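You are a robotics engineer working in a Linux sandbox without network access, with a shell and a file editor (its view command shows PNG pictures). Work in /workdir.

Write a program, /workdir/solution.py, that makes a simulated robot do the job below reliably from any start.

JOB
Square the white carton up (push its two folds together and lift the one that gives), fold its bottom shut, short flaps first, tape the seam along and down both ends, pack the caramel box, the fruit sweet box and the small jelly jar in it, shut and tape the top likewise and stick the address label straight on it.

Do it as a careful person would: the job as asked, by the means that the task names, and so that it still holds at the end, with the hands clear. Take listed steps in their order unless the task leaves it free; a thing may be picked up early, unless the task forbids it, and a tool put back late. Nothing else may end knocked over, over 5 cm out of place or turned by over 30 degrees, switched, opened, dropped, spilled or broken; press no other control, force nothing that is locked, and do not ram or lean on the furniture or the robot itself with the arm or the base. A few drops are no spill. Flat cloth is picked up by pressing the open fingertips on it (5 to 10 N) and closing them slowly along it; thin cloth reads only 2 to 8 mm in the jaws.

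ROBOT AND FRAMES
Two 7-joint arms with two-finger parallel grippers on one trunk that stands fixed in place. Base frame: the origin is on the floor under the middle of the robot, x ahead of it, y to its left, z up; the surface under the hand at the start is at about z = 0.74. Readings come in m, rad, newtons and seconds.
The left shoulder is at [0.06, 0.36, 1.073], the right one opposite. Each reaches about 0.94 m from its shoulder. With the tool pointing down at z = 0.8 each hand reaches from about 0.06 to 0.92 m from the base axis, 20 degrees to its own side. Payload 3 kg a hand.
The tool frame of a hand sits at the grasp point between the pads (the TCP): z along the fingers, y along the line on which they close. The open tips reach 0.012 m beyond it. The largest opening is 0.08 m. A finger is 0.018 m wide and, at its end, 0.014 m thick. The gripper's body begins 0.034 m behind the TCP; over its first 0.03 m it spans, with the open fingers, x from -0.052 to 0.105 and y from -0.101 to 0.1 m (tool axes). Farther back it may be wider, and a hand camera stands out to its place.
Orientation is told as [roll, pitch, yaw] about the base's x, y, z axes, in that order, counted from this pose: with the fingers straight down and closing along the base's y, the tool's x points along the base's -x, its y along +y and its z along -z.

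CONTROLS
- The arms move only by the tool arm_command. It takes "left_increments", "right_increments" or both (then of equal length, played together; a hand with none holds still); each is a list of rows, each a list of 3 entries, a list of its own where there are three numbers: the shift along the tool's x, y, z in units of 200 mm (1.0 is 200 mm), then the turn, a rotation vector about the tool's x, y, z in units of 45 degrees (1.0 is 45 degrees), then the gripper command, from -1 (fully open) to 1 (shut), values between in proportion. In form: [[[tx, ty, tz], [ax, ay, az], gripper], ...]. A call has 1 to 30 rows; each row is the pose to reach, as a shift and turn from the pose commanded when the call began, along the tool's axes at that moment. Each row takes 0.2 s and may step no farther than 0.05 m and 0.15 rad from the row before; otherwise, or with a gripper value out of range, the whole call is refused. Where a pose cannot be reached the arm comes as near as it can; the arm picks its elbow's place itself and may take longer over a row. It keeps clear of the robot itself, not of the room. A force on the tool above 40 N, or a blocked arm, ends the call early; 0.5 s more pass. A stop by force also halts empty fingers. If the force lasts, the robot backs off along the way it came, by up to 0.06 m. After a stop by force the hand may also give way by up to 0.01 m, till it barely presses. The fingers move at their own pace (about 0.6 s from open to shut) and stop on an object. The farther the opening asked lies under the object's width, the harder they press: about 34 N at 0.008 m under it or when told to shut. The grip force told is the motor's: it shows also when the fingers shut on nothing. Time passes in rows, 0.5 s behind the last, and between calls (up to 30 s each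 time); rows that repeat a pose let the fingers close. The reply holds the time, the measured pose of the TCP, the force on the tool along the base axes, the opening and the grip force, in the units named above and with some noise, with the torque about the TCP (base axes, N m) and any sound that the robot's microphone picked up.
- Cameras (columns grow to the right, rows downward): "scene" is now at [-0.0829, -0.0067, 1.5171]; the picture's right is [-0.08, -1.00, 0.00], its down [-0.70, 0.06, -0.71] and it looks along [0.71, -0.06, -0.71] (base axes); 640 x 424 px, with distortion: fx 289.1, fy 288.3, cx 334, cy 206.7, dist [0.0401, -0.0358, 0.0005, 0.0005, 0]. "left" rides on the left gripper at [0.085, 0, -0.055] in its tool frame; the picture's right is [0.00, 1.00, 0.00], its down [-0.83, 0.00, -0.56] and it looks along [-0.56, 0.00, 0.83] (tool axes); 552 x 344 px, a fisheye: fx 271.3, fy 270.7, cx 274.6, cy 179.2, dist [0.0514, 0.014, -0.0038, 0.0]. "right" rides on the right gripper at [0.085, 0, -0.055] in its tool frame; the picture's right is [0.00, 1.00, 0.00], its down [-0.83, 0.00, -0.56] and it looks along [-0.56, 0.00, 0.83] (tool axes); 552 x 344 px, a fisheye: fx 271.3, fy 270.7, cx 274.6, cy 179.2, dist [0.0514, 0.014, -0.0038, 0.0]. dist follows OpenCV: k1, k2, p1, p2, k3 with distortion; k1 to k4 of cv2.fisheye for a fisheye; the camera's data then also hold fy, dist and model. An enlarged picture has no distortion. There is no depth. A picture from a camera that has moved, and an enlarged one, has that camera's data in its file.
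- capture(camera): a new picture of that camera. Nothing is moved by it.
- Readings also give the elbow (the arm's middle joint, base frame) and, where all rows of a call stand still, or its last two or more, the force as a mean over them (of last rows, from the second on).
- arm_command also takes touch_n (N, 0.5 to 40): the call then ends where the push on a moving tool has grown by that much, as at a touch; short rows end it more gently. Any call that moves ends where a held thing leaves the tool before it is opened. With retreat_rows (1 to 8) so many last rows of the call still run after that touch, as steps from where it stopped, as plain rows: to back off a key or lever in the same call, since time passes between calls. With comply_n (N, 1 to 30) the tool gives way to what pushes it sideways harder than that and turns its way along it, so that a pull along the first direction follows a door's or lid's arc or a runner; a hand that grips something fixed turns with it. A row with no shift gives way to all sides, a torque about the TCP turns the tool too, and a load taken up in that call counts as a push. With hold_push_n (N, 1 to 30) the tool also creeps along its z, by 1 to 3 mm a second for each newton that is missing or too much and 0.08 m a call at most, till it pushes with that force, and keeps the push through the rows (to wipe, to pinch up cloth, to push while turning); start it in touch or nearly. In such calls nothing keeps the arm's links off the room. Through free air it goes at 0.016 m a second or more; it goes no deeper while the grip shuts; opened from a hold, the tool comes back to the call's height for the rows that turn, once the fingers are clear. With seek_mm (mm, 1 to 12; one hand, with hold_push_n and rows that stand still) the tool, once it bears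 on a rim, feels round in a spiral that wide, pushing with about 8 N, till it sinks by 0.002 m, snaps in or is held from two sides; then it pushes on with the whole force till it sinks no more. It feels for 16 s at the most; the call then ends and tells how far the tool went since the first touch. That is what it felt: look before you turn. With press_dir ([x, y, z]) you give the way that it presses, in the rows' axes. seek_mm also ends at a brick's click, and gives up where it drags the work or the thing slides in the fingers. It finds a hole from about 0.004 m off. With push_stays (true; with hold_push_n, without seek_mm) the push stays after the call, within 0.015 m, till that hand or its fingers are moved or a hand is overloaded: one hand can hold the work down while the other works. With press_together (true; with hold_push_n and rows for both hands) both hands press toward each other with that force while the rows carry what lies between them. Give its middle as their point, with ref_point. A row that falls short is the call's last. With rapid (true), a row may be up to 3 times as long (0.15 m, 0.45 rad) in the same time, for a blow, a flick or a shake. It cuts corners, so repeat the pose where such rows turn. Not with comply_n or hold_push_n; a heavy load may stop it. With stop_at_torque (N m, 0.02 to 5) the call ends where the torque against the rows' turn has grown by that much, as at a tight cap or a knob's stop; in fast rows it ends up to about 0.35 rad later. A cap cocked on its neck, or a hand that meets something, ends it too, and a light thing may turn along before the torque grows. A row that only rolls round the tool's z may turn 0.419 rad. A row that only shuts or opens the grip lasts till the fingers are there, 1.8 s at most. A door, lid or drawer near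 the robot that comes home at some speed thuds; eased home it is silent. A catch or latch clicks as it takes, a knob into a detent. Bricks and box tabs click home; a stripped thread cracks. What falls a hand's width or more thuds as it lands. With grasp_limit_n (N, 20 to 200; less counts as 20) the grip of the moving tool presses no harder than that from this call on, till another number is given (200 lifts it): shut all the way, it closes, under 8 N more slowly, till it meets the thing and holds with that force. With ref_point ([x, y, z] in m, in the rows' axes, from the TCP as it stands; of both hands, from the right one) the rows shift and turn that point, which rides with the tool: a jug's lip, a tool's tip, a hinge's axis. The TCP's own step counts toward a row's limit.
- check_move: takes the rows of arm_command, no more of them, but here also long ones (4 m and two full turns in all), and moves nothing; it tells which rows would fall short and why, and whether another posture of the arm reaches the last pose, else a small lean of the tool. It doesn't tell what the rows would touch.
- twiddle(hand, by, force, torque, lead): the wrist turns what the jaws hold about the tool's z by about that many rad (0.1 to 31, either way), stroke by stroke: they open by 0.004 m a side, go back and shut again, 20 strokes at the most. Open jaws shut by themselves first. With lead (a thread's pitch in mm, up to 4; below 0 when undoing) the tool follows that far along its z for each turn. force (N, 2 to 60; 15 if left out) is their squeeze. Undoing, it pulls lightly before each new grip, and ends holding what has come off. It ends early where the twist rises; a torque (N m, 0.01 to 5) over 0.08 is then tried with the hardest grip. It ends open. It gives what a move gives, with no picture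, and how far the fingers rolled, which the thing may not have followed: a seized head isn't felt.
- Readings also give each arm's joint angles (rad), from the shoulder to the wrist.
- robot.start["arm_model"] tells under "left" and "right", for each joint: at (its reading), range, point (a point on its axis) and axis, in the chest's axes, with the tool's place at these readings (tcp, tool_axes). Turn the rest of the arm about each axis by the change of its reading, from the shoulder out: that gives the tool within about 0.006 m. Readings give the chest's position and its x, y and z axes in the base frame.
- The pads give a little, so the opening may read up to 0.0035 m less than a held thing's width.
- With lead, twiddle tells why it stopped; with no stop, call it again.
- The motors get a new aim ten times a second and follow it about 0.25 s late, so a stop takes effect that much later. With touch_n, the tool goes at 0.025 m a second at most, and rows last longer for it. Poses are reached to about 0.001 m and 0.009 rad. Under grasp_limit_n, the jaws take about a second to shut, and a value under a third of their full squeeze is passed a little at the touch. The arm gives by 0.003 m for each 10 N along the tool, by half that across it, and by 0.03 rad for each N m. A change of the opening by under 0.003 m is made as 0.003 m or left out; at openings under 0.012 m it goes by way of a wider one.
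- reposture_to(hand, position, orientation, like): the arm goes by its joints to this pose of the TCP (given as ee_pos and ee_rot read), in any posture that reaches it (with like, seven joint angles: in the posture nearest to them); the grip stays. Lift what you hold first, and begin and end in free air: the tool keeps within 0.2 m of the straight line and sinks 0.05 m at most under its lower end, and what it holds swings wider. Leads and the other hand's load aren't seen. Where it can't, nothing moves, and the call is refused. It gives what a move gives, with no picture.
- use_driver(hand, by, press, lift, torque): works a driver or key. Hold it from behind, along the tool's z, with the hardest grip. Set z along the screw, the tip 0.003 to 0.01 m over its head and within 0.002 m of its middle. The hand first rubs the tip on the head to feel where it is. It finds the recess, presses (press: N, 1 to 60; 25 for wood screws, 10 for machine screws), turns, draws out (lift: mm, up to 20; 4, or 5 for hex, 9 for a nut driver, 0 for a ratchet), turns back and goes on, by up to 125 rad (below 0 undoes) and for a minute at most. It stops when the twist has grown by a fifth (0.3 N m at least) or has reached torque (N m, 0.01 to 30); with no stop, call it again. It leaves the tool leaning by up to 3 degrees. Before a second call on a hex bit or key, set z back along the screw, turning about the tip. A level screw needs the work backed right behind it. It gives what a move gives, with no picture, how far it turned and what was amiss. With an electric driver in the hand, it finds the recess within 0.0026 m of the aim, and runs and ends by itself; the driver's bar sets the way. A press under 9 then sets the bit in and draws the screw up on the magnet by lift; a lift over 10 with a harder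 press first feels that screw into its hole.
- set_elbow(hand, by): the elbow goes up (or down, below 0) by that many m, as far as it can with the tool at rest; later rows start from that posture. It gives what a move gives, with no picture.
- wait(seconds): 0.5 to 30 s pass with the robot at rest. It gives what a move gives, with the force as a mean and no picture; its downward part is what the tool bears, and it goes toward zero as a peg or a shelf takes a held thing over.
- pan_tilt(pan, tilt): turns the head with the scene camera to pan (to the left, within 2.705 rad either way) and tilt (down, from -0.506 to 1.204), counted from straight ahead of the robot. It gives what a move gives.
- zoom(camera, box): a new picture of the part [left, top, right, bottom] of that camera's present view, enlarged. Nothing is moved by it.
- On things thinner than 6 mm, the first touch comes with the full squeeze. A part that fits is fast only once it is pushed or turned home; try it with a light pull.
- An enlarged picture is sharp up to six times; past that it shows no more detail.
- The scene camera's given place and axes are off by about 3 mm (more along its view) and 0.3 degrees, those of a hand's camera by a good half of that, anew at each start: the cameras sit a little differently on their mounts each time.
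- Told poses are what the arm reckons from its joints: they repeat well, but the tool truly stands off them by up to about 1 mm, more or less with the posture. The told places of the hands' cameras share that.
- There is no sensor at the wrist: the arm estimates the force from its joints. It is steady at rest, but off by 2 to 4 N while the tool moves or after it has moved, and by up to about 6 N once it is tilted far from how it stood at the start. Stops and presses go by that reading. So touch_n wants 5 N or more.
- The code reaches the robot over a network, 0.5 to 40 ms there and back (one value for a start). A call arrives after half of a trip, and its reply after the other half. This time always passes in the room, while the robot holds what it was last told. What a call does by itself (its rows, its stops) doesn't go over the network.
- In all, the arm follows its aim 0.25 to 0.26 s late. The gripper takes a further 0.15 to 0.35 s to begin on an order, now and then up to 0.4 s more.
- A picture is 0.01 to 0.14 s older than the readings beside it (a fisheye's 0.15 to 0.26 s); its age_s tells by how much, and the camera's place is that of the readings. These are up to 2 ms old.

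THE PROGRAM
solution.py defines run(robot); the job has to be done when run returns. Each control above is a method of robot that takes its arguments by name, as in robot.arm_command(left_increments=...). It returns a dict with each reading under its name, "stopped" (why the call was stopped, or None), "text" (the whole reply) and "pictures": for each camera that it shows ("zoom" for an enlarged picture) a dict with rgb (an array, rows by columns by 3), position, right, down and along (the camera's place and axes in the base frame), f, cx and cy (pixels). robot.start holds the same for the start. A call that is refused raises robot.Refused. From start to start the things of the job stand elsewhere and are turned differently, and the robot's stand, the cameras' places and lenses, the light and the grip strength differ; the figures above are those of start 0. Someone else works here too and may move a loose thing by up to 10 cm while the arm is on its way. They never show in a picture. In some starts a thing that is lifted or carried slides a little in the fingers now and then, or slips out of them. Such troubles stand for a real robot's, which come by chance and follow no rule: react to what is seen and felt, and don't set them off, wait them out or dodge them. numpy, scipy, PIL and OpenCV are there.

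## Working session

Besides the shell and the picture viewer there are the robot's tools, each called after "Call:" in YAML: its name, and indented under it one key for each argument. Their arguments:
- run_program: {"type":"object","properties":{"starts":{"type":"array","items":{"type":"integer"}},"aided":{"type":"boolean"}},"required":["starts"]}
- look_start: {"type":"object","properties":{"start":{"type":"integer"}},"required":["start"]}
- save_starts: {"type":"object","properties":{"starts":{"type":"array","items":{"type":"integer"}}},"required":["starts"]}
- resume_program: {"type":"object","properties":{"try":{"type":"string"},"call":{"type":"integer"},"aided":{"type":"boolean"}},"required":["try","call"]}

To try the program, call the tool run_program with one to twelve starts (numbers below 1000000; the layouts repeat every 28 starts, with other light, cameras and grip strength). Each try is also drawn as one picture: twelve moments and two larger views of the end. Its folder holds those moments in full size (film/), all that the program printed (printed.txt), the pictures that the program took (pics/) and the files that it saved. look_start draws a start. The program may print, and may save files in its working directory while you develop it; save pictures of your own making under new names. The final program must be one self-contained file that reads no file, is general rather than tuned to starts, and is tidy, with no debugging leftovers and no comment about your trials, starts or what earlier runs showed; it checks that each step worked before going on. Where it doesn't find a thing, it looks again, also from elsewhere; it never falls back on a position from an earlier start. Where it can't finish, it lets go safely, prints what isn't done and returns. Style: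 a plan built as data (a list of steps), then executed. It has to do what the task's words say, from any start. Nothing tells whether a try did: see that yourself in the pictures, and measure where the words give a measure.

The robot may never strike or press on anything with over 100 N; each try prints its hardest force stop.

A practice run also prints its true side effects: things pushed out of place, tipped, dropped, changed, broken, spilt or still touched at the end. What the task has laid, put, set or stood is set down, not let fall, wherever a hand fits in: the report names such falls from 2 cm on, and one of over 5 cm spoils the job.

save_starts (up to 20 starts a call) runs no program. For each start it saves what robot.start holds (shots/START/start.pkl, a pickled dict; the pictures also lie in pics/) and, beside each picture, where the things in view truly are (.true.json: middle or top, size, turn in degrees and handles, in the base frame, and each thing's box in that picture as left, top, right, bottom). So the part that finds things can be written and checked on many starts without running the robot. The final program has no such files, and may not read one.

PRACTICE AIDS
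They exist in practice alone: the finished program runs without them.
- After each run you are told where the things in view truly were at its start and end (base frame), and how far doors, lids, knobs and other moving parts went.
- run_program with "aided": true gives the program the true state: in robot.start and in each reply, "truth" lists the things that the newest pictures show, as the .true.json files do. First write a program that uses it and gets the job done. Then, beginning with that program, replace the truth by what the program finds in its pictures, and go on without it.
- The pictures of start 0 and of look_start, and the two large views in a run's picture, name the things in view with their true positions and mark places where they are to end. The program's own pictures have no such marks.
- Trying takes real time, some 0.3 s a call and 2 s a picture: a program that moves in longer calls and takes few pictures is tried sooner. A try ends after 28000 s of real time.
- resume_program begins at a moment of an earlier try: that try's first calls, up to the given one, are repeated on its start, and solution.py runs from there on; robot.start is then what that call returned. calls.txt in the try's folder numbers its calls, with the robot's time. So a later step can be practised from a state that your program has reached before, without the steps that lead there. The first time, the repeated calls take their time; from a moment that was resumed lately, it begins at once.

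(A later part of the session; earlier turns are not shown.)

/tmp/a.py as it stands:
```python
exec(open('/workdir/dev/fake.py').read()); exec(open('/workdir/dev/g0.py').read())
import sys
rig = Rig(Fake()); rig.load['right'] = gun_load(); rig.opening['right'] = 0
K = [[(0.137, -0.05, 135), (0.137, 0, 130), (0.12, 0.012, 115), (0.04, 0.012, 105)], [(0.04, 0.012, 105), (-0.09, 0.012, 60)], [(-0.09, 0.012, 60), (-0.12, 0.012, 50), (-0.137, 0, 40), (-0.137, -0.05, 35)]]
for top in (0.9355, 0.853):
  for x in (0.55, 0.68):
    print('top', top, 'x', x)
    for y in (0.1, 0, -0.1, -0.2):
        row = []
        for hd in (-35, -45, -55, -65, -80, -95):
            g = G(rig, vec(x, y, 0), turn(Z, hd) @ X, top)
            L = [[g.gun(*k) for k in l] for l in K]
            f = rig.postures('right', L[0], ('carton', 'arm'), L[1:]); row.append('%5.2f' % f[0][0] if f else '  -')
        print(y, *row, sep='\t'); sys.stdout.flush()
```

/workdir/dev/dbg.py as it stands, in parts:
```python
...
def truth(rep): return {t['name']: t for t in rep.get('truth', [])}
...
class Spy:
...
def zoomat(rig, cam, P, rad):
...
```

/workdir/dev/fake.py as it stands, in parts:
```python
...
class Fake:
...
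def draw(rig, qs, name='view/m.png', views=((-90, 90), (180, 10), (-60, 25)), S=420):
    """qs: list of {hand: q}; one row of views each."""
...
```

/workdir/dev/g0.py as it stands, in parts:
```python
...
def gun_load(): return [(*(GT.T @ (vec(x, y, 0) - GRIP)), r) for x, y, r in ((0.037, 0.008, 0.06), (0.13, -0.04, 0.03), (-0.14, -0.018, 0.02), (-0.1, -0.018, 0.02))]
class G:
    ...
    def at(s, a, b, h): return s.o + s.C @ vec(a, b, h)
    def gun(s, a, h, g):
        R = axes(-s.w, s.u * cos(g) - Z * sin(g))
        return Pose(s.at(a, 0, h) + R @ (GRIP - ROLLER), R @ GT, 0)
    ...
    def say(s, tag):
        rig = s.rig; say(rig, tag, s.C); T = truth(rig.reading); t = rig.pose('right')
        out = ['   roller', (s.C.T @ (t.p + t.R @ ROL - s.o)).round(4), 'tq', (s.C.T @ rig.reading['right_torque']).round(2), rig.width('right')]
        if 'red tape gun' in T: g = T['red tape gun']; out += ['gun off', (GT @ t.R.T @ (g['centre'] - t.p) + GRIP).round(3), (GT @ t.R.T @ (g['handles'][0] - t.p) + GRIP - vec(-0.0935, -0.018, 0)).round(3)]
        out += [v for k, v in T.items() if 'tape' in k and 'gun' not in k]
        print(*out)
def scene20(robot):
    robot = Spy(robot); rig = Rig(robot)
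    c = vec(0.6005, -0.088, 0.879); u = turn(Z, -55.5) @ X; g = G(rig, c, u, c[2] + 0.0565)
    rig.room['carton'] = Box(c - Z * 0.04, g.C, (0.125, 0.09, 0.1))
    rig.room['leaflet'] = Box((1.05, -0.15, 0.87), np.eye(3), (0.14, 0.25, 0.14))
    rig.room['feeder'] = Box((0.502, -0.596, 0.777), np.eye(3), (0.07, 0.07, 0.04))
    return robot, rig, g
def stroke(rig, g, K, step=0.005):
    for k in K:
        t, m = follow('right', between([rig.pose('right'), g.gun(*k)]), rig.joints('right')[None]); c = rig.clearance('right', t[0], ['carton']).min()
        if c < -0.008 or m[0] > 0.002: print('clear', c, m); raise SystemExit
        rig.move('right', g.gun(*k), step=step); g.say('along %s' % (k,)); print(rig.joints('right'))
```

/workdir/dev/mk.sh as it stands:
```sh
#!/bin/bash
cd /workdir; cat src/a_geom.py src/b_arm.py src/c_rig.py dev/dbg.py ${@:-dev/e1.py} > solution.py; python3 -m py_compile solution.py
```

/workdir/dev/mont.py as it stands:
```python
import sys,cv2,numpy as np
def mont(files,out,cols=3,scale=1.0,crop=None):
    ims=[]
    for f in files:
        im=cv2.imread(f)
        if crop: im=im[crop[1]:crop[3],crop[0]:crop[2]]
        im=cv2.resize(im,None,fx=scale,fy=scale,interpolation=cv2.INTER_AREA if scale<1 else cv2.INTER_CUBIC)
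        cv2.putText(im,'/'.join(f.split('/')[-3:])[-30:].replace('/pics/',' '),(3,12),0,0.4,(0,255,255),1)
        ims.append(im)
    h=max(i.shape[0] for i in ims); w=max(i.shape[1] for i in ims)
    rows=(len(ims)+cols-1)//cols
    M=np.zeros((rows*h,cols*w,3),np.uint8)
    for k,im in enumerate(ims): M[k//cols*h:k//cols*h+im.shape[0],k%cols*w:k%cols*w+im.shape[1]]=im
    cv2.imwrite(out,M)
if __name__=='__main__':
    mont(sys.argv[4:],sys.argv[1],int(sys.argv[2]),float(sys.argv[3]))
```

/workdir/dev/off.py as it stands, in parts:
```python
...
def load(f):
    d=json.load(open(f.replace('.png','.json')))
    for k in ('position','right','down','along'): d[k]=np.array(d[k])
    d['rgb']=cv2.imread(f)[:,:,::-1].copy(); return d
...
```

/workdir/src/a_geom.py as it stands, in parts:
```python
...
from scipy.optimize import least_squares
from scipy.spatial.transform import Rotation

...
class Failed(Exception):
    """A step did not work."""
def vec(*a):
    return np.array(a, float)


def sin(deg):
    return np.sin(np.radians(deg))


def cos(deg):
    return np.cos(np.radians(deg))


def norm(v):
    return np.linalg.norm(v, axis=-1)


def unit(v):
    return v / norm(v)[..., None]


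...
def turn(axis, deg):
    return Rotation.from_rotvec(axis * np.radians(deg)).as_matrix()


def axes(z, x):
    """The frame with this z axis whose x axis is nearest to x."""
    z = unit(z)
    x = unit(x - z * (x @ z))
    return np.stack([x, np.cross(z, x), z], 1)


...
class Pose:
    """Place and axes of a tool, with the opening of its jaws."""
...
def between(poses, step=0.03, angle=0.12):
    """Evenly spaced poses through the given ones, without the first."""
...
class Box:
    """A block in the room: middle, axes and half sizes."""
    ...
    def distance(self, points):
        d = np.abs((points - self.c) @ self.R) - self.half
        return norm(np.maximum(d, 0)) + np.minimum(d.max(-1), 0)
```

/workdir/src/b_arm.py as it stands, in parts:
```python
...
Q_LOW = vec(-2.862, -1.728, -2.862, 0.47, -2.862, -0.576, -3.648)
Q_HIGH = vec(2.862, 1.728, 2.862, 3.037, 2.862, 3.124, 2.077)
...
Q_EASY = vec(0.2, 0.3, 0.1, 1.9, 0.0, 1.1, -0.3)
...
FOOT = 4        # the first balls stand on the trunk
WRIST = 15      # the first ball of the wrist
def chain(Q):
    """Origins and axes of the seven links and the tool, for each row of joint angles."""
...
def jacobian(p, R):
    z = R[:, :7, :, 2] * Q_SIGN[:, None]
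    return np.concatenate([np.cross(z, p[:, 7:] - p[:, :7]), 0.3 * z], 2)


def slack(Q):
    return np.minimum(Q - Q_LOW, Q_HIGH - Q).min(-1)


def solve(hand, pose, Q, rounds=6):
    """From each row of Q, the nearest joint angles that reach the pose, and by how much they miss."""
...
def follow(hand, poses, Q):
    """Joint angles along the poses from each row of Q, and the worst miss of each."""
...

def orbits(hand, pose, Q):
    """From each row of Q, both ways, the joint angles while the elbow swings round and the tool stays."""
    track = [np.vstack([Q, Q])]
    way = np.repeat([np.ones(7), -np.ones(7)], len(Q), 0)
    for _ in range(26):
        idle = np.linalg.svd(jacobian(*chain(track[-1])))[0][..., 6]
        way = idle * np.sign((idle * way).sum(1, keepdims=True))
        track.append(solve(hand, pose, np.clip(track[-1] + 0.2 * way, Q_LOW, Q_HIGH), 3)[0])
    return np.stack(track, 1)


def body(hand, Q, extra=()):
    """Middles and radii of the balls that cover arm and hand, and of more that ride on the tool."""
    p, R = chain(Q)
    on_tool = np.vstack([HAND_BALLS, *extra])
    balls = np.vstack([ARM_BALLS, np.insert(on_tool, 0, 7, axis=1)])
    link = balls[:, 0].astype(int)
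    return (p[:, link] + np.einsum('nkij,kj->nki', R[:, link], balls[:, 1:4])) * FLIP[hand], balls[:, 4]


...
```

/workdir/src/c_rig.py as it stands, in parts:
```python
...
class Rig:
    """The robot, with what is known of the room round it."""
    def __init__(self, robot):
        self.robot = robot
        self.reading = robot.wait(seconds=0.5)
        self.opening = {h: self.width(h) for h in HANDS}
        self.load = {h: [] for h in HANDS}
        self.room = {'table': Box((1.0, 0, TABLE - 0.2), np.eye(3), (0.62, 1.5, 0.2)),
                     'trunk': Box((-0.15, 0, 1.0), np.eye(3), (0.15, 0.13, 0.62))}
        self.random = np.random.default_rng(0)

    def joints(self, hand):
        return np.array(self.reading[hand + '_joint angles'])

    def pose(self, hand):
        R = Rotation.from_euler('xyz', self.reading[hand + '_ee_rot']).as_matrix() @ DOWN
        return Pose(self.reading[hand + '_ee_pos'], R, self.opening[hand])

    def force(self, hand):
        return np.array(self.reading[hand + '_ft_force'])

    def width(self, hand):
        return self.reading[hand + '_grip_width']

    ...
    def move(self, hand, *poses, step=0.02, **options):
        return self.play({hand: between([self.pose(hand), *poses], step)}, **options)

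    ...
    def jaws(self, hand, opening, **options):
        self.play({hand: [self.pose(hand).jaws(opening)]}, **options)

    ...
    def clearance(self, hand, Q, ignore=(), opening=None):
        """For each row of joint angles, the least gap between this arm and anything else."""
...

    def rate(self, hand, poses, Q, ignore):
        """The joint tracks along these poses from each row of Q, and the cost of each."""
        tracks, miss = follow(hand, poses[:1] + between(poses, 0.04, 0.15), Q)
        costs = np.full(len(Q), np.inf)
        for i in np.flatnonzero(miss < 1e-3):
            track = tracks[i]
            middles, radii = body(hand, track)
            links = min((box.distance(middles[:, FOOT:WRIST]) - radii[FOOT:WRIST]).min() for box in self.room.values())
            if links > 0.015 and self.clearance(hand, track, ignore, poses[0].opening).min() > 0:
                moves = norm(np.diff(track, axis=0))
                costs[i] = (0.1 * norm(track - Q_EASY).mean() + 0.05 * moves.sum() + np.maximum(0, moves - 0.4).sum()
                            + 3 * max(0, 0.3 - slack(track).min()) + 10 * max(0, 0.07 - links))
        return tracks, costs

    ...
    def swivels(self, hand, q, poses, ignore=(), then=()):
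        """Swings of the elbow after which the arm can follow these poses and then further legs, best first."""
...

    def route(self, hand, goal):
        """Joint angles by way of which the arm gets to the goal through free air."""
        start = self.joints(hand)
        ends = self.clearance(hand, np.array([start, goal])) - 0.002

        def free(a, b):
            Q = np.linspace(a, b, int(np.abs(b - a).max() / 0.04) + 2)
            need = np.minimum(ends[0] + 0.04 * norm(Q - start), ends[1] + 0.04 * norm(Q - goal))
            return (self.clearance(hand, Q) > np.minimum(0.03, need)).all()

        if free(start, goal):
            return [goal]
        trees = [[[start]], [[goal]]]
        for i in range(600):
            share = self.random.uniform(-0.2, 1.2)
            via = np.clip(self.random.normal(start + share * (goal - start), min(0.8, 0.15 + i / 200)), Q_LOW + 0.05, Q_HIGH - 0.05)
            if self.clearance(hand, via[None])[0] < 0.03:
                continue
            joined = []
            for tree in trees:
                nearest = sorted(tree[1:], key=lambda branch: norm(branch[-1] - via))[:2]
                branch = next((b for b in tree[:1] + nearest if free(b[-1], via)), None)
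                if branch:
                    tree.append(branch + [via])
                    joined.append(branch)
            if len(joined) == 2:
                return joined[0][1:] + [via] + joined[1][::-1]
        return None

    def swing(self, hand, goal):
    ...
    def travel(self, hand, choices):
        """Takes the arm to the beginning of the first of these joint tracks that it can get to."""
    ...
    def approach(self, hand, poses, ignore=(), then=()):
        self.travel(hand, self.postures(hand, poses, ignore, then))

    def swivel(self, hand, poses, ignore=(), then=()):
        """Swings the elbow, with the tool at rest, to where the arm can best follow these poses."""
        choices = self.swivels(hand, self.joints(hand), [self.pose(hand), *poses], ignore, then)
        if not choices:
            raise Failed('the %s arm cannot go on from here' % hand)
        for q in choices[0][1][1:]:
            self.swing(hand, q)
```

```bash
cd /workdir && python3 - <<'EOF'
s = open('src/b_arm.py').read()
a = s.index('def orbits('); b = s.index('def body(')
s = s[:a] + '''def stances(hand, pose, seeds):
    """Closely spaced joint angles that all put the tool at this pose."""
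    Q, miss = solve(hand, pose, seeds, 25)
    found = np.zeros((0, 7))
    for _ in range(12):
        known = len(found)
        for q in Q[miss < 5e-4]:
            if (norm(found - q) > 0.14).all():
                found = np.vstack([found, q])
        if len(found) == known:
            break
        idle = 0.18 * np.linalg.svd(jacobian(*chain(found[known:])))[0][..., 6]
        Q, miss = solve(hand, pose, np.clip(np.vstack([found[known:] + idle, found[known:] - idle]), Q_LOW, Q_HIGH))
    return found


''' + s[b:]
open('src/b_arm.py', 'w').write(s)
s = open('src/a_geom.py').read()
s = s.replace("from scipy.spatial.transform", "from scipy.sparse.csgraph import dijkstra\nfrom scipy.spatial.transform")
open('src/a_geom.py', 'w').write(s)

s = open('src/c_rig.py').read()
a = s.index('    def rate('); b = s.index('    def route(')
s = s[:a] + '''    def rate(self, hand, legs, ignore):
        """Joint tracks along the first leg, each with the cost of that leg and those after it."""
        poses = legs[0]
        Q = stances(hand, poses[0], np.vstack([self.joints(hand), self.seeds]))
        if not len(Q):
            return np.zeros((0, 1, 7)), np.zeros(0)
        tracks, miss = follow(hand, poses[:1] + between(poses, 0.04, 0.15), Q)
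        costs = np.full(len(Q), np.inf)
        for i in np.flatnonzero(miss < 1e-3):
            track = tracks[i]
            middles, radii = body(hand, track)
            links = min((box.distance(middles[:, FOOT:WRIST]) - radii[FOOT:WRIST]).min() for box in self.room.values())
            if links > 0.015 and self.clearance(hand, track, ignore, poses[0].opening).min() > 0:
                moves = norm(np.diff(track, axis=0))
                costs[i] = (0.1 * norm(track - Q_EASY).mean() + 0.05 * moves.sum() + np.maximum(0, moves - 0.4).sum()
                            + 3 * max(0, 0.3 - slack(track).min()) + 10 * max(0, 0.07 - links))
        able = np.isfinite(costs)
        if legs[1:] and able.any():
            costs[able] += [cost for cost, _ in self.onward(hand, tracks[able, -1], legs[1:], ignore)]
        return tracks, costs

    def onward(self, hand, Q, legs, ignore):
        """For each row of Q, the cost of these legs and the swing of the elbow that goes before them."""
        tracks, costs = self.rate(hand, legs, ignore)
        if not np.isfinite(costs).any():
            return [(np.inf, [])] * len(Q)
        free = self.clearance(hand, tracks[:, 0], ignore) > 0
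        nodes = np.vstack([Q, tracks[free, 0]])
        apart = norm(nodes[:, None] - nodes) + 1e-4
        lengths, before = dijkstra(apart * (apart < 0.35), indices=range(len(Q)), return_predecessors=True)
        best = []
        for i, totals in enumerate(0.05 * lengths[:, len(Q):] + costs[free]):
            way = [len(Q) + totals.argmin()]
            while before[i, way[0]] >= 0:
                way.insert(0, before[i, way[0]])
            best.append((totals.min(), [q for q in nodes[way] if norm(q - Q[i]) > 0.05]))
        return best

    def postures(self, hand, poses, ignore=(), then=()):
        """Joint tracks on which the arm can follow these poses and then further legs, best first, with their costs."""
        tracks, costs = self.rate(hand, [poses, *then], ignore)
        costs = costs + 0.05 * norm(tracks[:, 0] - self.joints(hand))
        return [(costs[i], tracks[i]) for i in np.argsort(costs) if np.isfinite(costs[i])]

''' + s[b:]
a = s.index('        choices = self.swivels('); 
s = s[:a] + '''        (cost, way), = self.onward(hand, self.joints(hand)[None], [[self.pose(hand), *poses], *then], ignore)
        if np.isinf(cost):
            raise Failed('the %s arm cannot go on from here' % hand)
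        for q in way:
            self.swing(hand, q)


'''
s = s.replace('''default_rng(0)
''', '''default_rng(0)
        self.seeds = np.clip(self.random.normal(Q_EASY, 1.0, (70, 7)), Q_LOW, Q_HIGH)
''')
open('src/c_rig.py', 'w').write(s)
EOF
time python3 /tmp/a.py
```

```text
top 0.9355 x 0.55
0.1	 1.22	 2.12	  -	 1.76	 2.59	  -
0	 1.27	 2.44	 1.85	 1.37	 1.95	  -
-0.1	 1.45	 1.34	 2.39	 1.76	 1.65	 2.18
-0.2	 2.66	 1.82	 1.40	 2.33	 1.44	 1.72
top 0.9355 x 0.68
0.1	  -	 1.13	 1.80	 1.24	  -	  -
0	 1.72	 1.20	 1.21	 1.71	 1.79	  -
-0.1	 2.75	 1.27	 1.25	 2.16	 1.35	 2.15
-0.2	  -	 1.84	 1.35	 1.31	 1.61	 1.89
top 0.853 x 0.55
0.1	  -	  -	 1.61	 2.08	  -	  -
0	 1.47	  -	 1.83	 1.82	  -	  -
-0.1	 1.95	  -	  -	 1.65	 2.11	  -
-0.2	 2.96	 2.19	  -	 2.50	 1.61	 2.43
top 0.853 x 0.68
0.1	  -	 1.27	  -	 1.65	  -	  -
0	  -	 1.38	  -	 1.72	 2.20	  -
-0.1	  -	 1.96	  -	  -	 1.91	  -
-0.2	  -	 2.77	 1.71	  -	 1.56	 2.22
real	0m14.835s
user	0m14.943s
sys	0m0.064s
```

```bash
cd /workdir && cat > dev/e1.py <<'EOF'
def run(robot):
    robot, rig, g = scene20(robot)
    rig.load['right'] = gun_load(); rig.opening['right'] = 0
    stroke(rig, g, [(-0.03, 0.02, 90)], 0.003)
    K = [[(-0.09, 0.0105, 60)], [(-0.09, 0.0105, 60), (-0.12, 0.0105, 50), (-0.132, 0.008, 45), (-0.137, -0.003, 40), (-0.137, -0.05, 30)]]
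    L = [[g.gun(*k) for k in l] for l in K]
    rig.swivel('right', L[0], ['carton'], L[1:]); g.say('swivelled'); print(rig.joints('right'))
    stroke(rig, g, [(-0.03, 0.0105, 90)] + K[0] + [(-0.09, 0.02, 60)], 0.004)
    rig.swivel('right', L[1], ['carton']); g.say('swivelled'); print(rig.joints('right'))
    stroke(rig, g, K[1][:3], 0.003)
    zoomat(rig, 'left', g.at(-0.12, 0, -0.02), 0.06)
    stroke(rig, g, K[1][3:], 0.003)
    zoomat(rig, 'left', g.at(-0.12, 0, -0.02), 0.06)
EOF
dev/mk.sh dev/g0.py dev/e1.py
```

```text
(no output)
```

Call:
resume_program:
  try: "033_start20"
  call: 171
  aided: true

```text
start 20: the program crashed; ended at 515 s after 2 calls; force stops 0; side effects: gift gun is still touched; picture: runs/035_start20/film.png
truly, at the start (base frame, m): white carton middle [0.556, -0.059, 0.742], turned -78.0 degrees; caramel box middle [0.693, 0.192, 0.757], turned 68.0 degrees; white carton inside top [0.51, -0.068, 0.828], turned -78.0 degrees; fruit sweet box middle [0.559, 0.241, 0.755], turned 117.0 degrees; small jelly jar middle [0.862, 0.005, 0.769], turned 155.0 degrees; address label middle [0.476, -0.594, 0.815], turned -94.0 degrees; white carton back bottom flap middle [0.496, -0.244, 0.752], turned to 0.0 degrees (shut 90.0, open 0.0); white carton back wall middle [0.59, -0.225, 0.752], turned to 178.0 degrees (shut 90.0, open 0.0); white carton left wall middle [0.549, -0.024, 0.749], turned to 2.0 degrees (shut 90.0, open 0.0); white carton left top flap middle [0.64, -0.006, 0.749], turned to 0.0 degrees (shut 90.0, open 0.0); white carton back top flap middle [0.685, -0.206, 0.752], turned to 0.0 degrees (shut 90.0, open 0.0); white carton left bottom flap middle [0.459, -0.043, 0.749], turned to 0.0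 degrees (shut 90.0, open 0.0); white carton front top flap middle [0.651, -0.039, 0.742], turned to 0.0 degrees (shut 90.0, open 0.0); white carton front bottom flap middle [0.462, -0.078, 0.742], turned to 0.0 degrees (shut 90.0, open 0.0); red tape gun middle [0.759, -0.453, 0.769], turned -1.0 degrees; label feeder middle [0.502, -0.596, 0.777], turned -94.0 degrees
truly, at the end (base frame, m): white carton middle [0.529, -0.137, 0.879], turned -55.0 degrees; caramel box middle [0.693, 0.192, 0.757], turned 68.0 degrees; white carton inside top [0.6, -0.088, 0.926], turned -55.0 degrees; fruit sweet box middle [0.559, 0.241, 0.755], turned 117.0 degrees; small jelly jar middle [0.862, 0.005, 0.769], turned 155.0 degrees; address label middle [0.476, -0.594, 0.815], turned -94.0 degrees; red tape gun middle [0.613, -0.104, 1.093], turned -11.0 degrees; white carton back bottom flap middle [0.636, -0.064, 0.932], turned to 90.4 degrees (shut 90.0, open 0.0); white carton front bottom flap middle [0.564, -0.113, 0.932], turned to 90.4 degrees (shut 90.0, open 0.0); white carton right bottom flap middle [0.645, -0.153, 0.926], turned to 92.5 degrees (shut 90.0, open 0.0); white carton left bottom flap middle [0.555, -0.024, 0.926], turned to 92.9 degrees (shut 90.0, open 0.0); white carton back wall middle [0.672, -0.039, 0.879], turned to 90.3 degrees (shut 90.0, open 0.0); white carton right wall middle [0.669, -0.189, 0.879], turned to 89.7 degrees (shut 90.0, open 0.0); white carton left wall middle [0.531, 0.012, 0.879], turned to 89.7 degrees (shut 90.0, open 0.0); white carton left top flap middle [0.531, 0.012, 0.787], turned to -0.0 degrees (shut 90.0, open 0.0); white carton back top flap middle [0.671, -0.04, 0.783], turned to 1.2 degrees (shut 90.0, open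 0.0)
truly, parts that move: white carton back bottom flap turns from 90 (shut) to 0 (open) degrees: 0 at the start, 0 to 90.4 on the way, 90.4 at the end; white carton back wall turns from 90 (shut) to 0 (open) degrees: 178 at the start, 90.3 to 178 on the way, 90.3 at the end; white carton left wall turns from 90 (shut) to 0 (open) degrees: 2 at the start, 2 to 89.7 on the way, 89.7 at the end; white carton left top flap turns from 90 (shut) to 0 (open) degrees: 0 at the start, 0 to 0 on the way, -0 at the end; white carton back top flap turns from 90 (shut) to 0 (open) degrees: 0 at the start, 0 to 1.3 on the way, 1.2 at the end; white carton left bottom flap turns from 90 (shut) to 0 (open) degrees: 0 at the start, 0 to 92.9 on the way, 92.9 at the end; white carton front top flap turns from 90 (shut) to 0 (open) degrees: 0 at the start, 0 to 0 on the way, 0 at the end; white carton front bottom flap turns from 90 (shut) to 0 (open) degrees: 0 at the start, 0 to 90.4 on the way, 90.4 at the end
along (-0.03, 0.02, 90) t515 FL [-0.1  1.4  1.7] FR [-1.  -1.  -3.4] bb=90 fb=90 lb=93 rb=92 th=89.7 c=[ 0.6   -0.088  0.879] yaw=-55.4 v=[-0.  0. -1.] 
   roller [-0.0276  0.0011  0.0175] tq [-0.11 -0.16  0.  ] 0.022 gun off [ 0.001 -0.001 -0.001] [0.002 0.    0.   ]
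[-0.134 -0.077  0.668  2.14   2.365  0.11  -2.361]
Traceback (most recent call last):
  File "solution.py", line 494, in run
    rig.swivel('right', L[0], ['carton'], L[1:]); g.say('swivelled'); print(rig.joints('right'))
    ~~~~~~~~~~^^^^^^^^^^^^^^^^^^^^^^^^^^^^^^^^^^
  File "solution.py", line 402, in swivel
    raise Failed('the %s arm cannot go on from here' % hand)
<run_path>.Failed: the right arm cannot go on from here
```

```bash
cd /workdir && cat > /tmp/a.py <<'EOF'
exec(open('/workdir/dev/fake.py').read()); exec(open('/workdir/dev/g0.py').read())
rig = Rig(Fake())
c = vec(0.6005, -0.088, 0.879); u = turn(Z, -55.5) @ X; g = G(rig, c, u, c[2] + 0.0565)
rig.room['carton'] = Box(c - Z * 0.04, g.C, (0.125, 0.09, 0.1))
rig.load['right'] = gun_load(); rig.opening['right'] = 0
q = vec(-0.134, -0.077, 0.668, 2.14, 2.365, 0.11, -2.361)
K = [[(-0.03, 0.02, 90), (-0.09, 0.0105, 60)], [(-0.09, 0.0105, 60), (-0.12, 0.0105, 50), (-0.132, 0.008, 45), (-0.137, -0.003, 40), (-0.137, -0.05, 30)]]
L = [[g.gun(*k) for k in l] for l in K]
out = []
for i in range(2):
    (cost, way), = rig.onward('right', q[None], L[i:], ['carton', 'arm']); print(cost, np.round(way, 2))
    t, m = follow('right', between(L[i]), (way[-1] if way else q)[None]); q = t[0, -1]; print(q, m)
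    rig.reading['right_joint angles'] = q
    for lean, az in ((0, 0), (25, 90), (40, 90), (40, 60), (40, 120), (55, 90)):
        d = g.u * cos(az) + g.w * sin(az)
        side = Pose(g.at(-0.02, 0.066, 0.015), axes(-Z * cos(lean) - d * sin(lean), g.w), 0.08)
        f = rig.postures('left', [side], ['carton']); print(lean, az, len(f), f and rig.clearance('left', np.array([t[0] for _, t in f]), ['carton']).max())
        if f: ql = f[0][1][0]
    out.append({'left': ql, 'right': q})
draw(rig, out)
EOF
python3 /tmp/a.py
```

```text
inf [[ 1.37  0.01 -1.09  2.42 -0.65 -0.49  0.46]]
[ 2.01884305  0.25656838 -1.08746174  2.37708366  0.87078302 -0.56381161 -0.89796335] [0.00017577]
0 0 0 []
25 90 7 0.007765430946787591
40 90 11 0.017668829491029624
40 60 0 []
40 120 23 0.006743045420149358
55 90 16 0.017272447152158553
inf []
[ 2.11662822  1.03650775 -0.9828712   2.0256077   1.56286163 -0.51806677 -1.33895927] [0.00006447]
0 0 34 0.02354290093072863
25 90 23 0.03641400634481635
40 90 19 0.04429784121140153
40 60 0 []
40 120 35 0.03497431268007573
55 90 14 0.03037497282119791
```

```bash
cd /workdir && cat > dev/e1.py <<'EOF'
def run(robot):
    robot, rig, g = scene20(robot)
    rig.load['right'] = gun_load(); rig.opening['right'] = 0
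    stroke(rig, g, [(-0.06, 0.0095, 100), (-0.125, 0.009, 100)])
    zoomat(rig, 'left', g.at(-0.12, 0, -0.02), 0.06)
    for k in [(-0.145, 0.008, 100), (-0.155, -0.01, 100), (-0.155, -0.03, 100)]:
        stroke(rig, g, [k], 0.003)
        zoomat(rig, 'left', g.at(-0.12, 0, -0.02), 0.06)
    stroke(rig, g, [(-0.17, 0.03, 100)], 0.003)
    zoomat(rig, 'left', g.at(-0.12, 0, -0.02), 0.06)
    print(rig.joints('left'))
    K = [(-0.1, 0.04, 55), (-0.1, 0.0105, 55), (-0.12, 0.0105, 50), (-0.132, 0.008, 45), (-0.137, -0.003, 40), (-0.137, -0.05, 30)]
    rig.approach('right', [g.gun(*k) for k in K], ['carton'])
    stroke(rig, g, K[:4], 0.003)
    zoomat(rig, 'left', g.at(-0.12, 0, -0.02), 0.06)
    stroke(rig, g, K[4:], 0.003)
    zoomat(rig, 'left', g.at(-0.12, 0, -0.02), 0.06)
EOF
dev/mk.sh dev/g0.py dev/e1.py
```

```text
(no output)
```

Call:
resume_program:
  try: "033_start20"
  call: 171
  aided: true

```text
start 20: the program ran to its end; ended at 522 s after 8 calls; force stops 0; side effects: gift gun is still touched; picture: runs/036_start20/film.png
truly, at the start (base frame, m): white carton middle [0.556, -0.059, 0.742], turned -78.0 degrees; caramel box middle [0.693, 0.192, 0.757], turned 68.0 degrees; white carton inside top [0.51, -0.068, 0.828], turned -78.0 degrees; fruit sweet box middle [0.559, 0.241, 0.755], turned 117.0 degrees; small jelly jar middle [0.862, 0.005, 0.769], turned 155.0 degrees; address label middle [0.476, -0.594, 0.815], turned -94.0 degrees; white carton back bottom flap middle [0.496, -0.244, 0.752], turned to 0.0 degrees (shut 90.0, open 0.0); white carton back wall middle [0.59, -0.225, 0.752], turned to 178.0 degrees (shut 90.0, open 0.0); white carton left wall middle [0.549, -0.024, 0.749], turned to 2.0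 degrees (shut 90.0, open 0.0); white carton left top flap middle [0.64, -0.006, 0.749], turned to 0.0 degrees (shut 90.0, open 0.0); white carton back top flap middle [0.685, -0.206, 0.752], turned to 0.0 degrees (shut 90.0, open 0.0); white carton left bottom flap middle [0.459, -0.043, 0.749], turned to 0.0 degrees (shut 90.0, open 0.0); white carton front top flap middle [0.651, -0.039, 0.742], turned to 0.0 degrees (shut 90.0, open 0.0); white carton front bottom flap middle [0.462, -0.078, 0.742], turned to 0.0 degrees (shut 90.0, open 0.0); red tape gun middle [0.759, -0.453, 0.769], turned -1.0 degrees; label feeder middle [0.502, -0.596, 0.777], turned -94.0 degrees
truly, at the end (base frame, m): white carton middle [0.532, -0.142, 0.879], turned -55.0 degrees; caramel box middle [0.693, 0.192, 0.757], turned 68.0 degrees; white carton inside top [0.603, -0.092, 0.926], turned -55.0 degrees; fruit sweet box middle [0.559, 0.241, 0.755], turned 117.0 degrees; address label middle [0.476, -0.594, 0.815], turned -94.0 degrees; red tape gun middle [0.554, -0.02, 1.054], turned 124.0 degrees; white carton left bottom flap middle [0.559, -0.028, 0.926], turned to 92.9 degrees (shut 90.0, open 0.0); white carton front bottom flap middle [0.568, -0.117, 0.932], turned to 90.4 degrees (shut 90.0, open 0.0); white carton back bottom flap middle [0.64, -0.068, 0.932], turned to 90.4 degrees (shut 90.0, open 0.0); white carton left wall middle [0.534, 0.008, 0.879], turned to 89.7 degrees (shut 90.0, open 0.0); white carton back wall middle [0.675, -0.044, 0.879], turned to 90.3 degrees (shut 90.0, open 0.0); white carton right wall middle [0.673, -0.193, 0.879], turned to 89.7 degrees (shut 90.0, open 0.0); white carton left top flap middle [0.534, 0.008, 0.787], turned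 to -0.0 degrees (shut 90.0, open 0.0); white carton back top flap middle [0.675, -0.044, 0.783], turned to 1.1 degrees (shut 90.0, open 0.0); white carton front top flap middle [0.532, -0.142, 0.783], turned to 0.5 degrees (shut 90.0, open 0.0)
truly, parts that move: white carton back bottom flap turns from 90 (shut) to 0 (open) degrees: 0 at the start, 0 to 90.4 on the way, 90.4 at the end; white carton back wall turns from 90 (shut) to 0 (open) degrees: 178 at the start, 90.3 to 178 on the way, 90.3 at the end; white carton left wall turns from 90 (shut) to 0 (open) degrees: 2 at the start, 2 to 89.7 on the way, 89.7 at the end; white carton left top flap turns from 90 (shut) to 0 (open) degrees: 0 at the start, 0 to 0 on the way, -0 at the end; white carton back top flap turns from 90 (shut) to 0 (open) degrees: 0 at the start, 0 to 1.3 on the way, 1.1 at the end; white carton left bottom flap turns from 90 (shut) to 0 (open) degrees: 0 at the start, 0 to 92.9 on the way, 92.9 at the end; white carton front top flap turns from 90 (shut) to 0 (open) degrees: 0 at the start, 0 to 0.5 on the way, 0.5 at the end; white carton front bottom flap turns from 90 (shut) to 0 (open) degrees: 0 at the start, 0 to 90.4 on the way, 90.4 at the end
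along (-0.06, 0.0095, 100) t515 FL [0.3 0.4 0.6] FR [ 0.5 -0.9  5.1] bb=90 fb=90 lb=93 rb=92 th=89.7 c=[ 0.6   -0.088  0.879] yaw=-55.4 v=[ 0.  0. -1.] 
   roller [-0.0603  0.0004  0.0098] tq [-0.26  0.15  0.12] 0.0222 gun off [ 0.002 -0.001  0.   ] [ 0.001  0.001 -0.   ]
[-0.113 -0.077  0.625  2.197  2.246  0.222 -2.094]
along (-0.125, 0.009, 100) t518 FL [ 0.2 -0.   0.2] FR [-0.9 -1.6  4.4] bb=90 fb=90 lb=93 rb=92 th=89.7 c=[ 0.593 -0.078  0.889] yaw=-55.4 v=[ 0.05 -0.07 -1.  ] 
   roller [-0.1273  0.0009  0.0084] tq [ 0.28  0.29 -0.08] 0.0224 gun off [ 0.002 -0.003  0.   ] [0.001 0.002 0.   ]
[-0.087 -0.072  0.712  2.164  2.505  0.141 -2.295]
along (-0.145, 0.008, 100) t520 FL [-0.8 -0.4 -0.6] FR [-0.1 -2.1 -3.9] bb=90 fb=90 lb=93 rb=92 th=89.7 c=[ 0.604 -0.093  0.879] yaw=-55.4 v=[-0.  0. -1.] 
   roller [-0.1398 -0.0012  0.0049] tq [ 0.02 -0.36  0.01] 0.022 gun off [ 0.001 -0.001  0.   ] [0.001 0.    0.   ]
[-0.122 -0.063  0.768  2.133  2.702  0.091 -2.503]
along (-0.155, -0.01, 100) t522 FL [-0.8 -0.4 -0.7] FR [-0.6 -0.8 -3.7] bb=90 fb=90 lb=93 rb=92 th=89.7 c=[ 0.604 -0.093  0.879] yaw=-55.4 v=[-0.  0. -1.] 
   roller [-0.1541  0.0008 -0.0103] tq [-0.17 -0.37 -0.08] 0.022 gun off [ 0.002 -0.002  0.   ] [0.002 0.    0.   ]
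[-0.141 -0.037  0.791  2.147  2.813  0.129 -2.616]
clear 0.09865164571588614 [0.00214373]
```

```bash
cd /workdir && cut -c1-150 runs/036_start20/printed.txt | grep -v '^\[' | head -30; python3 dev/mont.py view/m.png 4 0.65 runs/036_start20/pics/*.png $(ls runs/036_start20/film/*.png | tail -1)
```

```text
along (-0.06, 0.0095, 100) t515 FL [0.3 0.4 0.6] FR [ 0.5 -0.9  5.1] bb=90 fb=90 lb=93 rb=92 th=89.7 c=[ 0.6   -0.088  0.879] yaw=-55.4 v=[ 0.  0. -1.
   roller [-0.0603  0.0004  0.0098] tq [-0.26  0.15  0.12] 0.0222 gun off [ 0.002 -0.001  0.   ] [ 0.001  0.001 -0.   ]
along (-0.125, 0.009, 100) t518 FL [ 0.2 -0.   0.2] FR [-0.9 -1.6  4.4] bb=90 fb=90 lb=93 rb=92 th=89.7 c=[ 0.593 -0.078  0.889] yaw=-55.4 v=[ 0.05 -0
   roller [-0.1273  0.0009  0.0084] tq [ 0.28  0.29 -0.08] 0.0224 gun off [ 0.002 -0.003  0.   ] [0.001 0.002 0.   ]
along (-0.145, 0.008, 100) t520 FL [-0.8 -0.4 -0.6] FR [-0.1 -2.1 -3.9] bb=90 fb=90 lb=93 rb=92 th=89.7 c=[ 0.604 -0.093  0.879] yaw=-55.4 v=[-0.  0. 
   roller [-0.1398 -0.0012  0.0049] tq [ 0.02 -0.36  0.01] 0.022 gun off [ 0.001 -0.001  0.   ] [0.001 0.    0.   ]
along (-0.155, -0.01, 100) t522 FL [-0.8 -0.4 -0.7] FR [-0.6 -0.8 -3.7] bb=90 fb=90 lb=93 rb=92 th=89.7 c=[ 0.604 -0.093  0.879] yaw=-55.4 v=[-0.  0. 
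   roller [-0.1541  0.0008 -0.0103] tq [-0.17 -0.37 -0.08] 0.022 gun off [ 0.002 -0.002  0.   ] [0.002 0.    0.   ]
clear 0.09865164571588614 [0.00214373]
```

View /workdir/view/m.png

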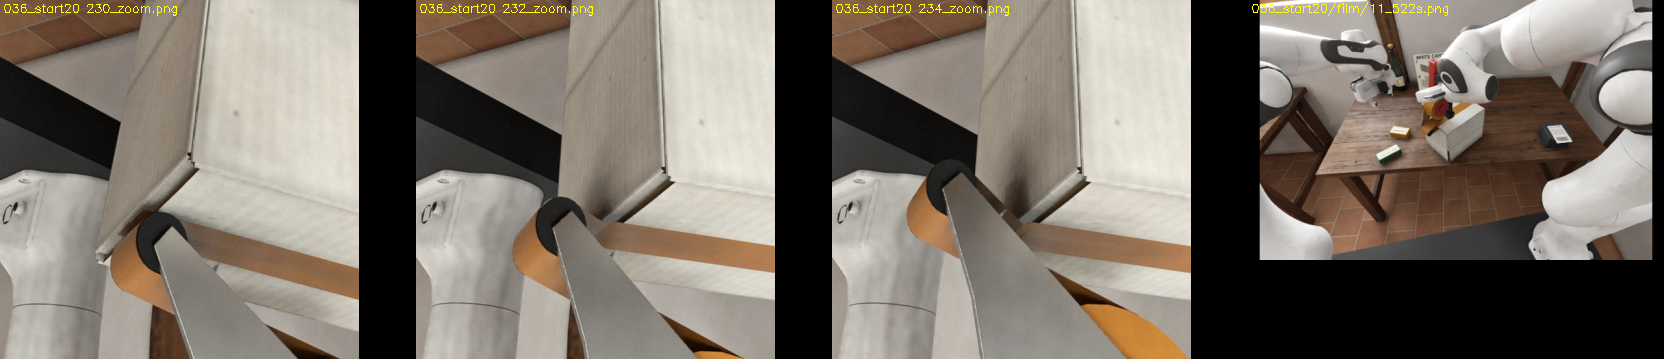

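```bash
cd /workdir && cat > dev/l0.py <<'EOF'
def lscene(robot):
    robot = Spy(robot); rig = Rig(robot)
    d = turn(Z, -4) @ X; c = vec(0.476, -0.594, 0.815)
    rig.room['feeder'] = Box((0.502, -0.596, 0.777), axes(Z, d), (0.059, 0.06, 0.0375))
    rig.room['gun'] = Box((0.759, -0.453, 0.769), np.eye(3), (0.155, 0.065, 0.03))
    rig.room['leaflet'] = Box((1.05, -0.15, 0.87), np.eye(3), (0.14, 0.25, 0.14))
    return robot, rig, c, d
def lsay(rig, tag):
    print(tag, 'F', rig.force('right').round(1), 'w', rig.width('right'), rig.pose('right').p.round(4), [{k: v for k, v in t.items() if k not in ('box', 'name')} for n, t in truth(rig.reading).items() if 'address' in n], rig.reading.get('sound', ''))
EOF
cat > dev/e1.py <<'EOF'
def run(robot):
    robot, rig, c, d = lscene(robot)
    p = 35; s = np.cross(Z, d)
    rig.jaws('right', 0.03)
    ch = []
    for side in (1, -1):
        pin = Pose(c - d * 0.048 + Z * 0.002, axes(d * cos(p) - Z * sin(p), s * side), 0.03)
        f = rig.postures('right', [pin - d * 0.04, pin, pin - d * 0.1 + Z * 0.1], ['feeder'])
        if f: ch.append((f[0][0], side, f, pin))
    _, side, f, pin = min(ch); print(side, f[0][0], f[0][1][0])
    rig.travel('right', f)
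    rig.reading = robot.pan_tilt(pan=-0.7, tilt=0.75)
    eye = c - d * 0.06 + s * 0.3 + Z * 0.06; al = unit(c - d * 0.06 - eye)
    R = axes(al, Z) @ turn(Y, 34.25)
    if 1: R = axes(al, -Z) @ turn(Y, 34.25)
    rig.approach('left', [Pose(eye - R @ vec(0.085, 0, -0.055), R, 0.08)])
    rig.move('right', pin, step=0.005); lsay(rig, 'at'); zoomat(rig, 'left', c - d * 0.03, 0.07)
    rig.jaws('right', 0); lsay(rig, 'shut'); zoomat(rig, 'left', c - d * 0.03, 0.07)
    for k in (0.01, 0.03, 0.06, 0.1):
        rig.move('right', pin.jaws(0) - d * k * 0.8 + Z * k * 0.6, step=0.004); lsay(rig, 'pull %.2f' % k); zoomat(rig, 'left', c - d * (0.03 + k / 2), 0.08)
    zoomat(rig, 'right', rig.pose('right').p + d * 0.04, 0.06)
EOF
dev/mk.sh dev/l0.py dev/e1.py
```

```text
(no output)
```

Call:
run_program:
  starts: [20]
  aided: true

```text
start 20: the program ran to its end; ended at 25 s after 23 calls; force stops 0; side effects: gift label is still touched; picture: runs/037_start20/film.png
truly, at the start (base frame, m): white carton middle [0.556, -0.059, 0.742], turned -78.0 degrees; caramel box middle [0.693, 0.192, 0.757], turned 68.0 degrees; white carton inside top [0.51, -0.068, 0.828], turned -78.0 degrees; fruit sweet box middle [0.559, 0.241, 0.755], turned 117.0 degrees; small jelly jar middle [0.862, 0.005, 0.769], turned 155.0 degrees; address label middle [0.476, -0.594, 0.815], turned -94.0 degrees; white carton back bottom flap middle [0.496, -0.244, 0.752], turned to 0.0 degrees (shut 90.0, open 0.0); white carton back wall middle [0.59, -0.225, 0.752], turned to 178.0 degrees (shut 90.0, open 0.0); white carton left wall middle [0.549, -0.024, 0.749], turned to 2.0 degrees (shut 90.0, open 0.0); white carton left top flap middle [0.64, -0.006, 0.749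], turned to 0.0 degrees (shut 90.0, open 0.0); white carton back top flap middle [0.685, -0.206, 0.752], turned to 0.0 degrees (shut 90.0, open 0.0); white carton left bottom flap middle [0.459, -0.043, 0.749], turned to 0.0 degrees (shut 90.0, open 0.0); white carton front top flap middle [0.651, -0.039, 0.742], turned to 0.0 degrees (shut 90.0, open 0.0); white carton front bottom flap middle [0.462, -0.078, 0.742], turned to 0.0 degrees (shut 90.0, open 0.0); red tape gun middle [0.759, -0.453, 0.769], turned -1.0 degrees; label feeder middle [0.502, -0.596, 0.777], turned -94.0 degrees
truly, at the end (base frame, m): white carton middle [0.556, -0.059, 0.742], turned -78.0 degrees; caramel box middle [0.693, 0.192, 0.757], turned 68.0 degrees; white carton inside top [0.51, -0.068, 0.828], turned -78.0 degrees; fruit sweet box middle [0.559, 0.241, 0.755], turned 117.0 degrees; small jelly jar middle [0.862, 0.005, 0.769], turned 155.0 degrees; address label middle [0.386, -0.588, 0.839], turned -94.0 degrees; label feeder middle [0.502, -0.596, 0.777], turned -94.0 degrees; white carton right bottom flap middle [0.507, -0.278, 0.745], turned to -0.0 degrees (shut 90.0, open 0.0); white carton back bottom flap middle [0.496, -0.244, 0.752], turned to 0.0 degrees (shut 90.0, open 0.0); white carton right wall middle [0.598, -0.26, 0.745], turned to 2.0 degrees (shut 90.0, open 0.0); white carton back wall middle [0.59, -0.225, 0.752], turned to 178.0 degrees (shut 90.0, open 0.0); white carton right top flap middle [0.688, -0.241, 0.745], turned to -0.0 degrees (shut 90.0, open 0.0); white carton back top flap middle [0.685, -0.206, 0.752], turned to 0.0 degrees (shut 90.0, open 0.0); white carton front bottom flap middle [0.462, -0.078, 0.742], turned to 0.0 degrees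 (shut 90.0, open 0.0); white carton left bottom flap middle [0.459, -0.043, 0.749], turned to 0.0 degrees (shut 90.0, open 0.0); red tape gun middle [0.759, -0.453, 0.769], turned -1.0 degrees
truly, parts that move: white carton back bottom flap turns from 90 (shut) to 0 (open) degrees: 0 at the start, 0 to 0 on the way, 0 at the end; white carton back wall turns from 90 (shut) to 0 (open) degrees: 178 at the start, 178 to 178 on the way, 178 at the end; white carton left wall turns from 90 (shut) to 0 (open) degrees: 2 at the start, 2 to 2 on the way, 2 at the end; white carton left top flap turns from 90 (shut) to 0 (open) degrees: 0 at the start, 0 to 0 on the way, 0 at the end; white carton back top flap turns from 90 (shut) to 0 (open) degrees: 0 at the start, 0 to 0 on the way, 0 at the end; white carton left bottom flap turns from 90 (shut) to 0 (open) degrees: 0 at the start, 0 to 0 on the way, 0 at the end; white carton front top flap turns from 90 (shut) to 0 (open) degrees: 0 at the start, 0 to 0 on the way, 0 at the end; white carton front bottom flap turns from 90 (shut) to 0 (open) degrees: 0 at the start, 0 to 0 on the way, 0 at the end
1 0.8740331438440061 [ 1.00817014 -0.69945832 -1.98059756  2.65022455  2.48126331  0.36829894 -2.05819837]
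  reposture off by 0.03 [ 0.39 -0.21 -0.62  2.3   1.09  0.75 -0.89] [0.363, -0.202, -0.59, 2.3, 1.091, 0.756, -0.888]
  reposture off by 0.07 [ 0.77 -0.45 -1.47  2.46  2.05  0.5  -1.74] [0.745, -0.384, -1.459, 2.47, 2.053, 0.564, -1.705]
  reposture off by 0.10 [ 1.01 -0.7  -1.98  2.65  2.48  0.37 -2.06] [1.044, -0.635, -1.995, 2.667, 2.435, 0.414, -1.962]
at F [-2.  -2.1  0.3] w 0.0297 [ 0.4281 -0.5902  0.817 ] [{'centre': [0.476, -0.594, 0.815], 'size': [0.076, 0.114, 0.0], 'yaw': -94.0, 'tilt': 0, 'foot_top_z': [0.814, 0.816]}] 
shut F [-3.1 -0.7 16.8] w 0.0086 [ 0.4282 -0.5901  0.8215] [{'centre': [0.477, -0.594, 0.818], 'size': [0.076, 0.114, 0.0], 'yaw': -94.0, 'tilt': 0, 'foot_top_z': [0.815, 0.822]}] 
pull 0.01 F [ 9.8 -0.8 16.1] w 0.0068 [ 0.4262 -0.5903  0.8233] [{'centre': [0.473, -0.594, 0.83], 'size': [0.076, 0.114, 0.0], 'yaw': -94.0, 'tilt': 25, 'foot_top_z': [0.815, 0.845]}] 
pull 0.03 F [-1.9 -1.5  0.8] w 0.0004 [ 0.3983 -0.5885  0.8308] [{'centre': [0.448, -0.593, 0.821], 'size': [0.076, 0.114, 0.0], 'yaw': -94.0, 'tilt': 18, 'foot_top_z': [0.809, 0.833]}] 
pull 0.06 F [-0.7 -1.7  0.3] w 0.0004 [ 0.3808 -0.5882  0.8528] [{'centre': [0.43, -0.593, 0.835], 'size': [0.076, 0.114, 0.0], 'yaw': -94.0, 'tilt': 19, 'foot_top_z': [0.815, 0.855]}] 
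pull 0.10 F [-2.  -2.1 -0.4] w 0.0004 [ 0.3474 -0.5842  0.8768] [{'centre': [0.385, -0.588, 0.839], 'size': [0.076, 0.114, 0.0], 'yaw': -94.0, 'tilt': 48, 'foot_top_z': [0.799, 0.879]}]
```

```bash
cd /workdir && cat > dev/v.sh <<'EOF'
#!/bin/bash
# montage of the last run's pictures + last film frame
cd /workdir; r=${3:-$(ls -d runs/* | tail -1)}; python3 dev/mont.py view/m.png ${1:-4} ${2:-0.65} $(ls $r/pics/*.png 2>/dev/null | grep -v '/000_') $(ls $r/film/*.png | tail -1)
EOF
chmod +x dev/v.sh; dev/v.sh
```

```text
(no output)
```

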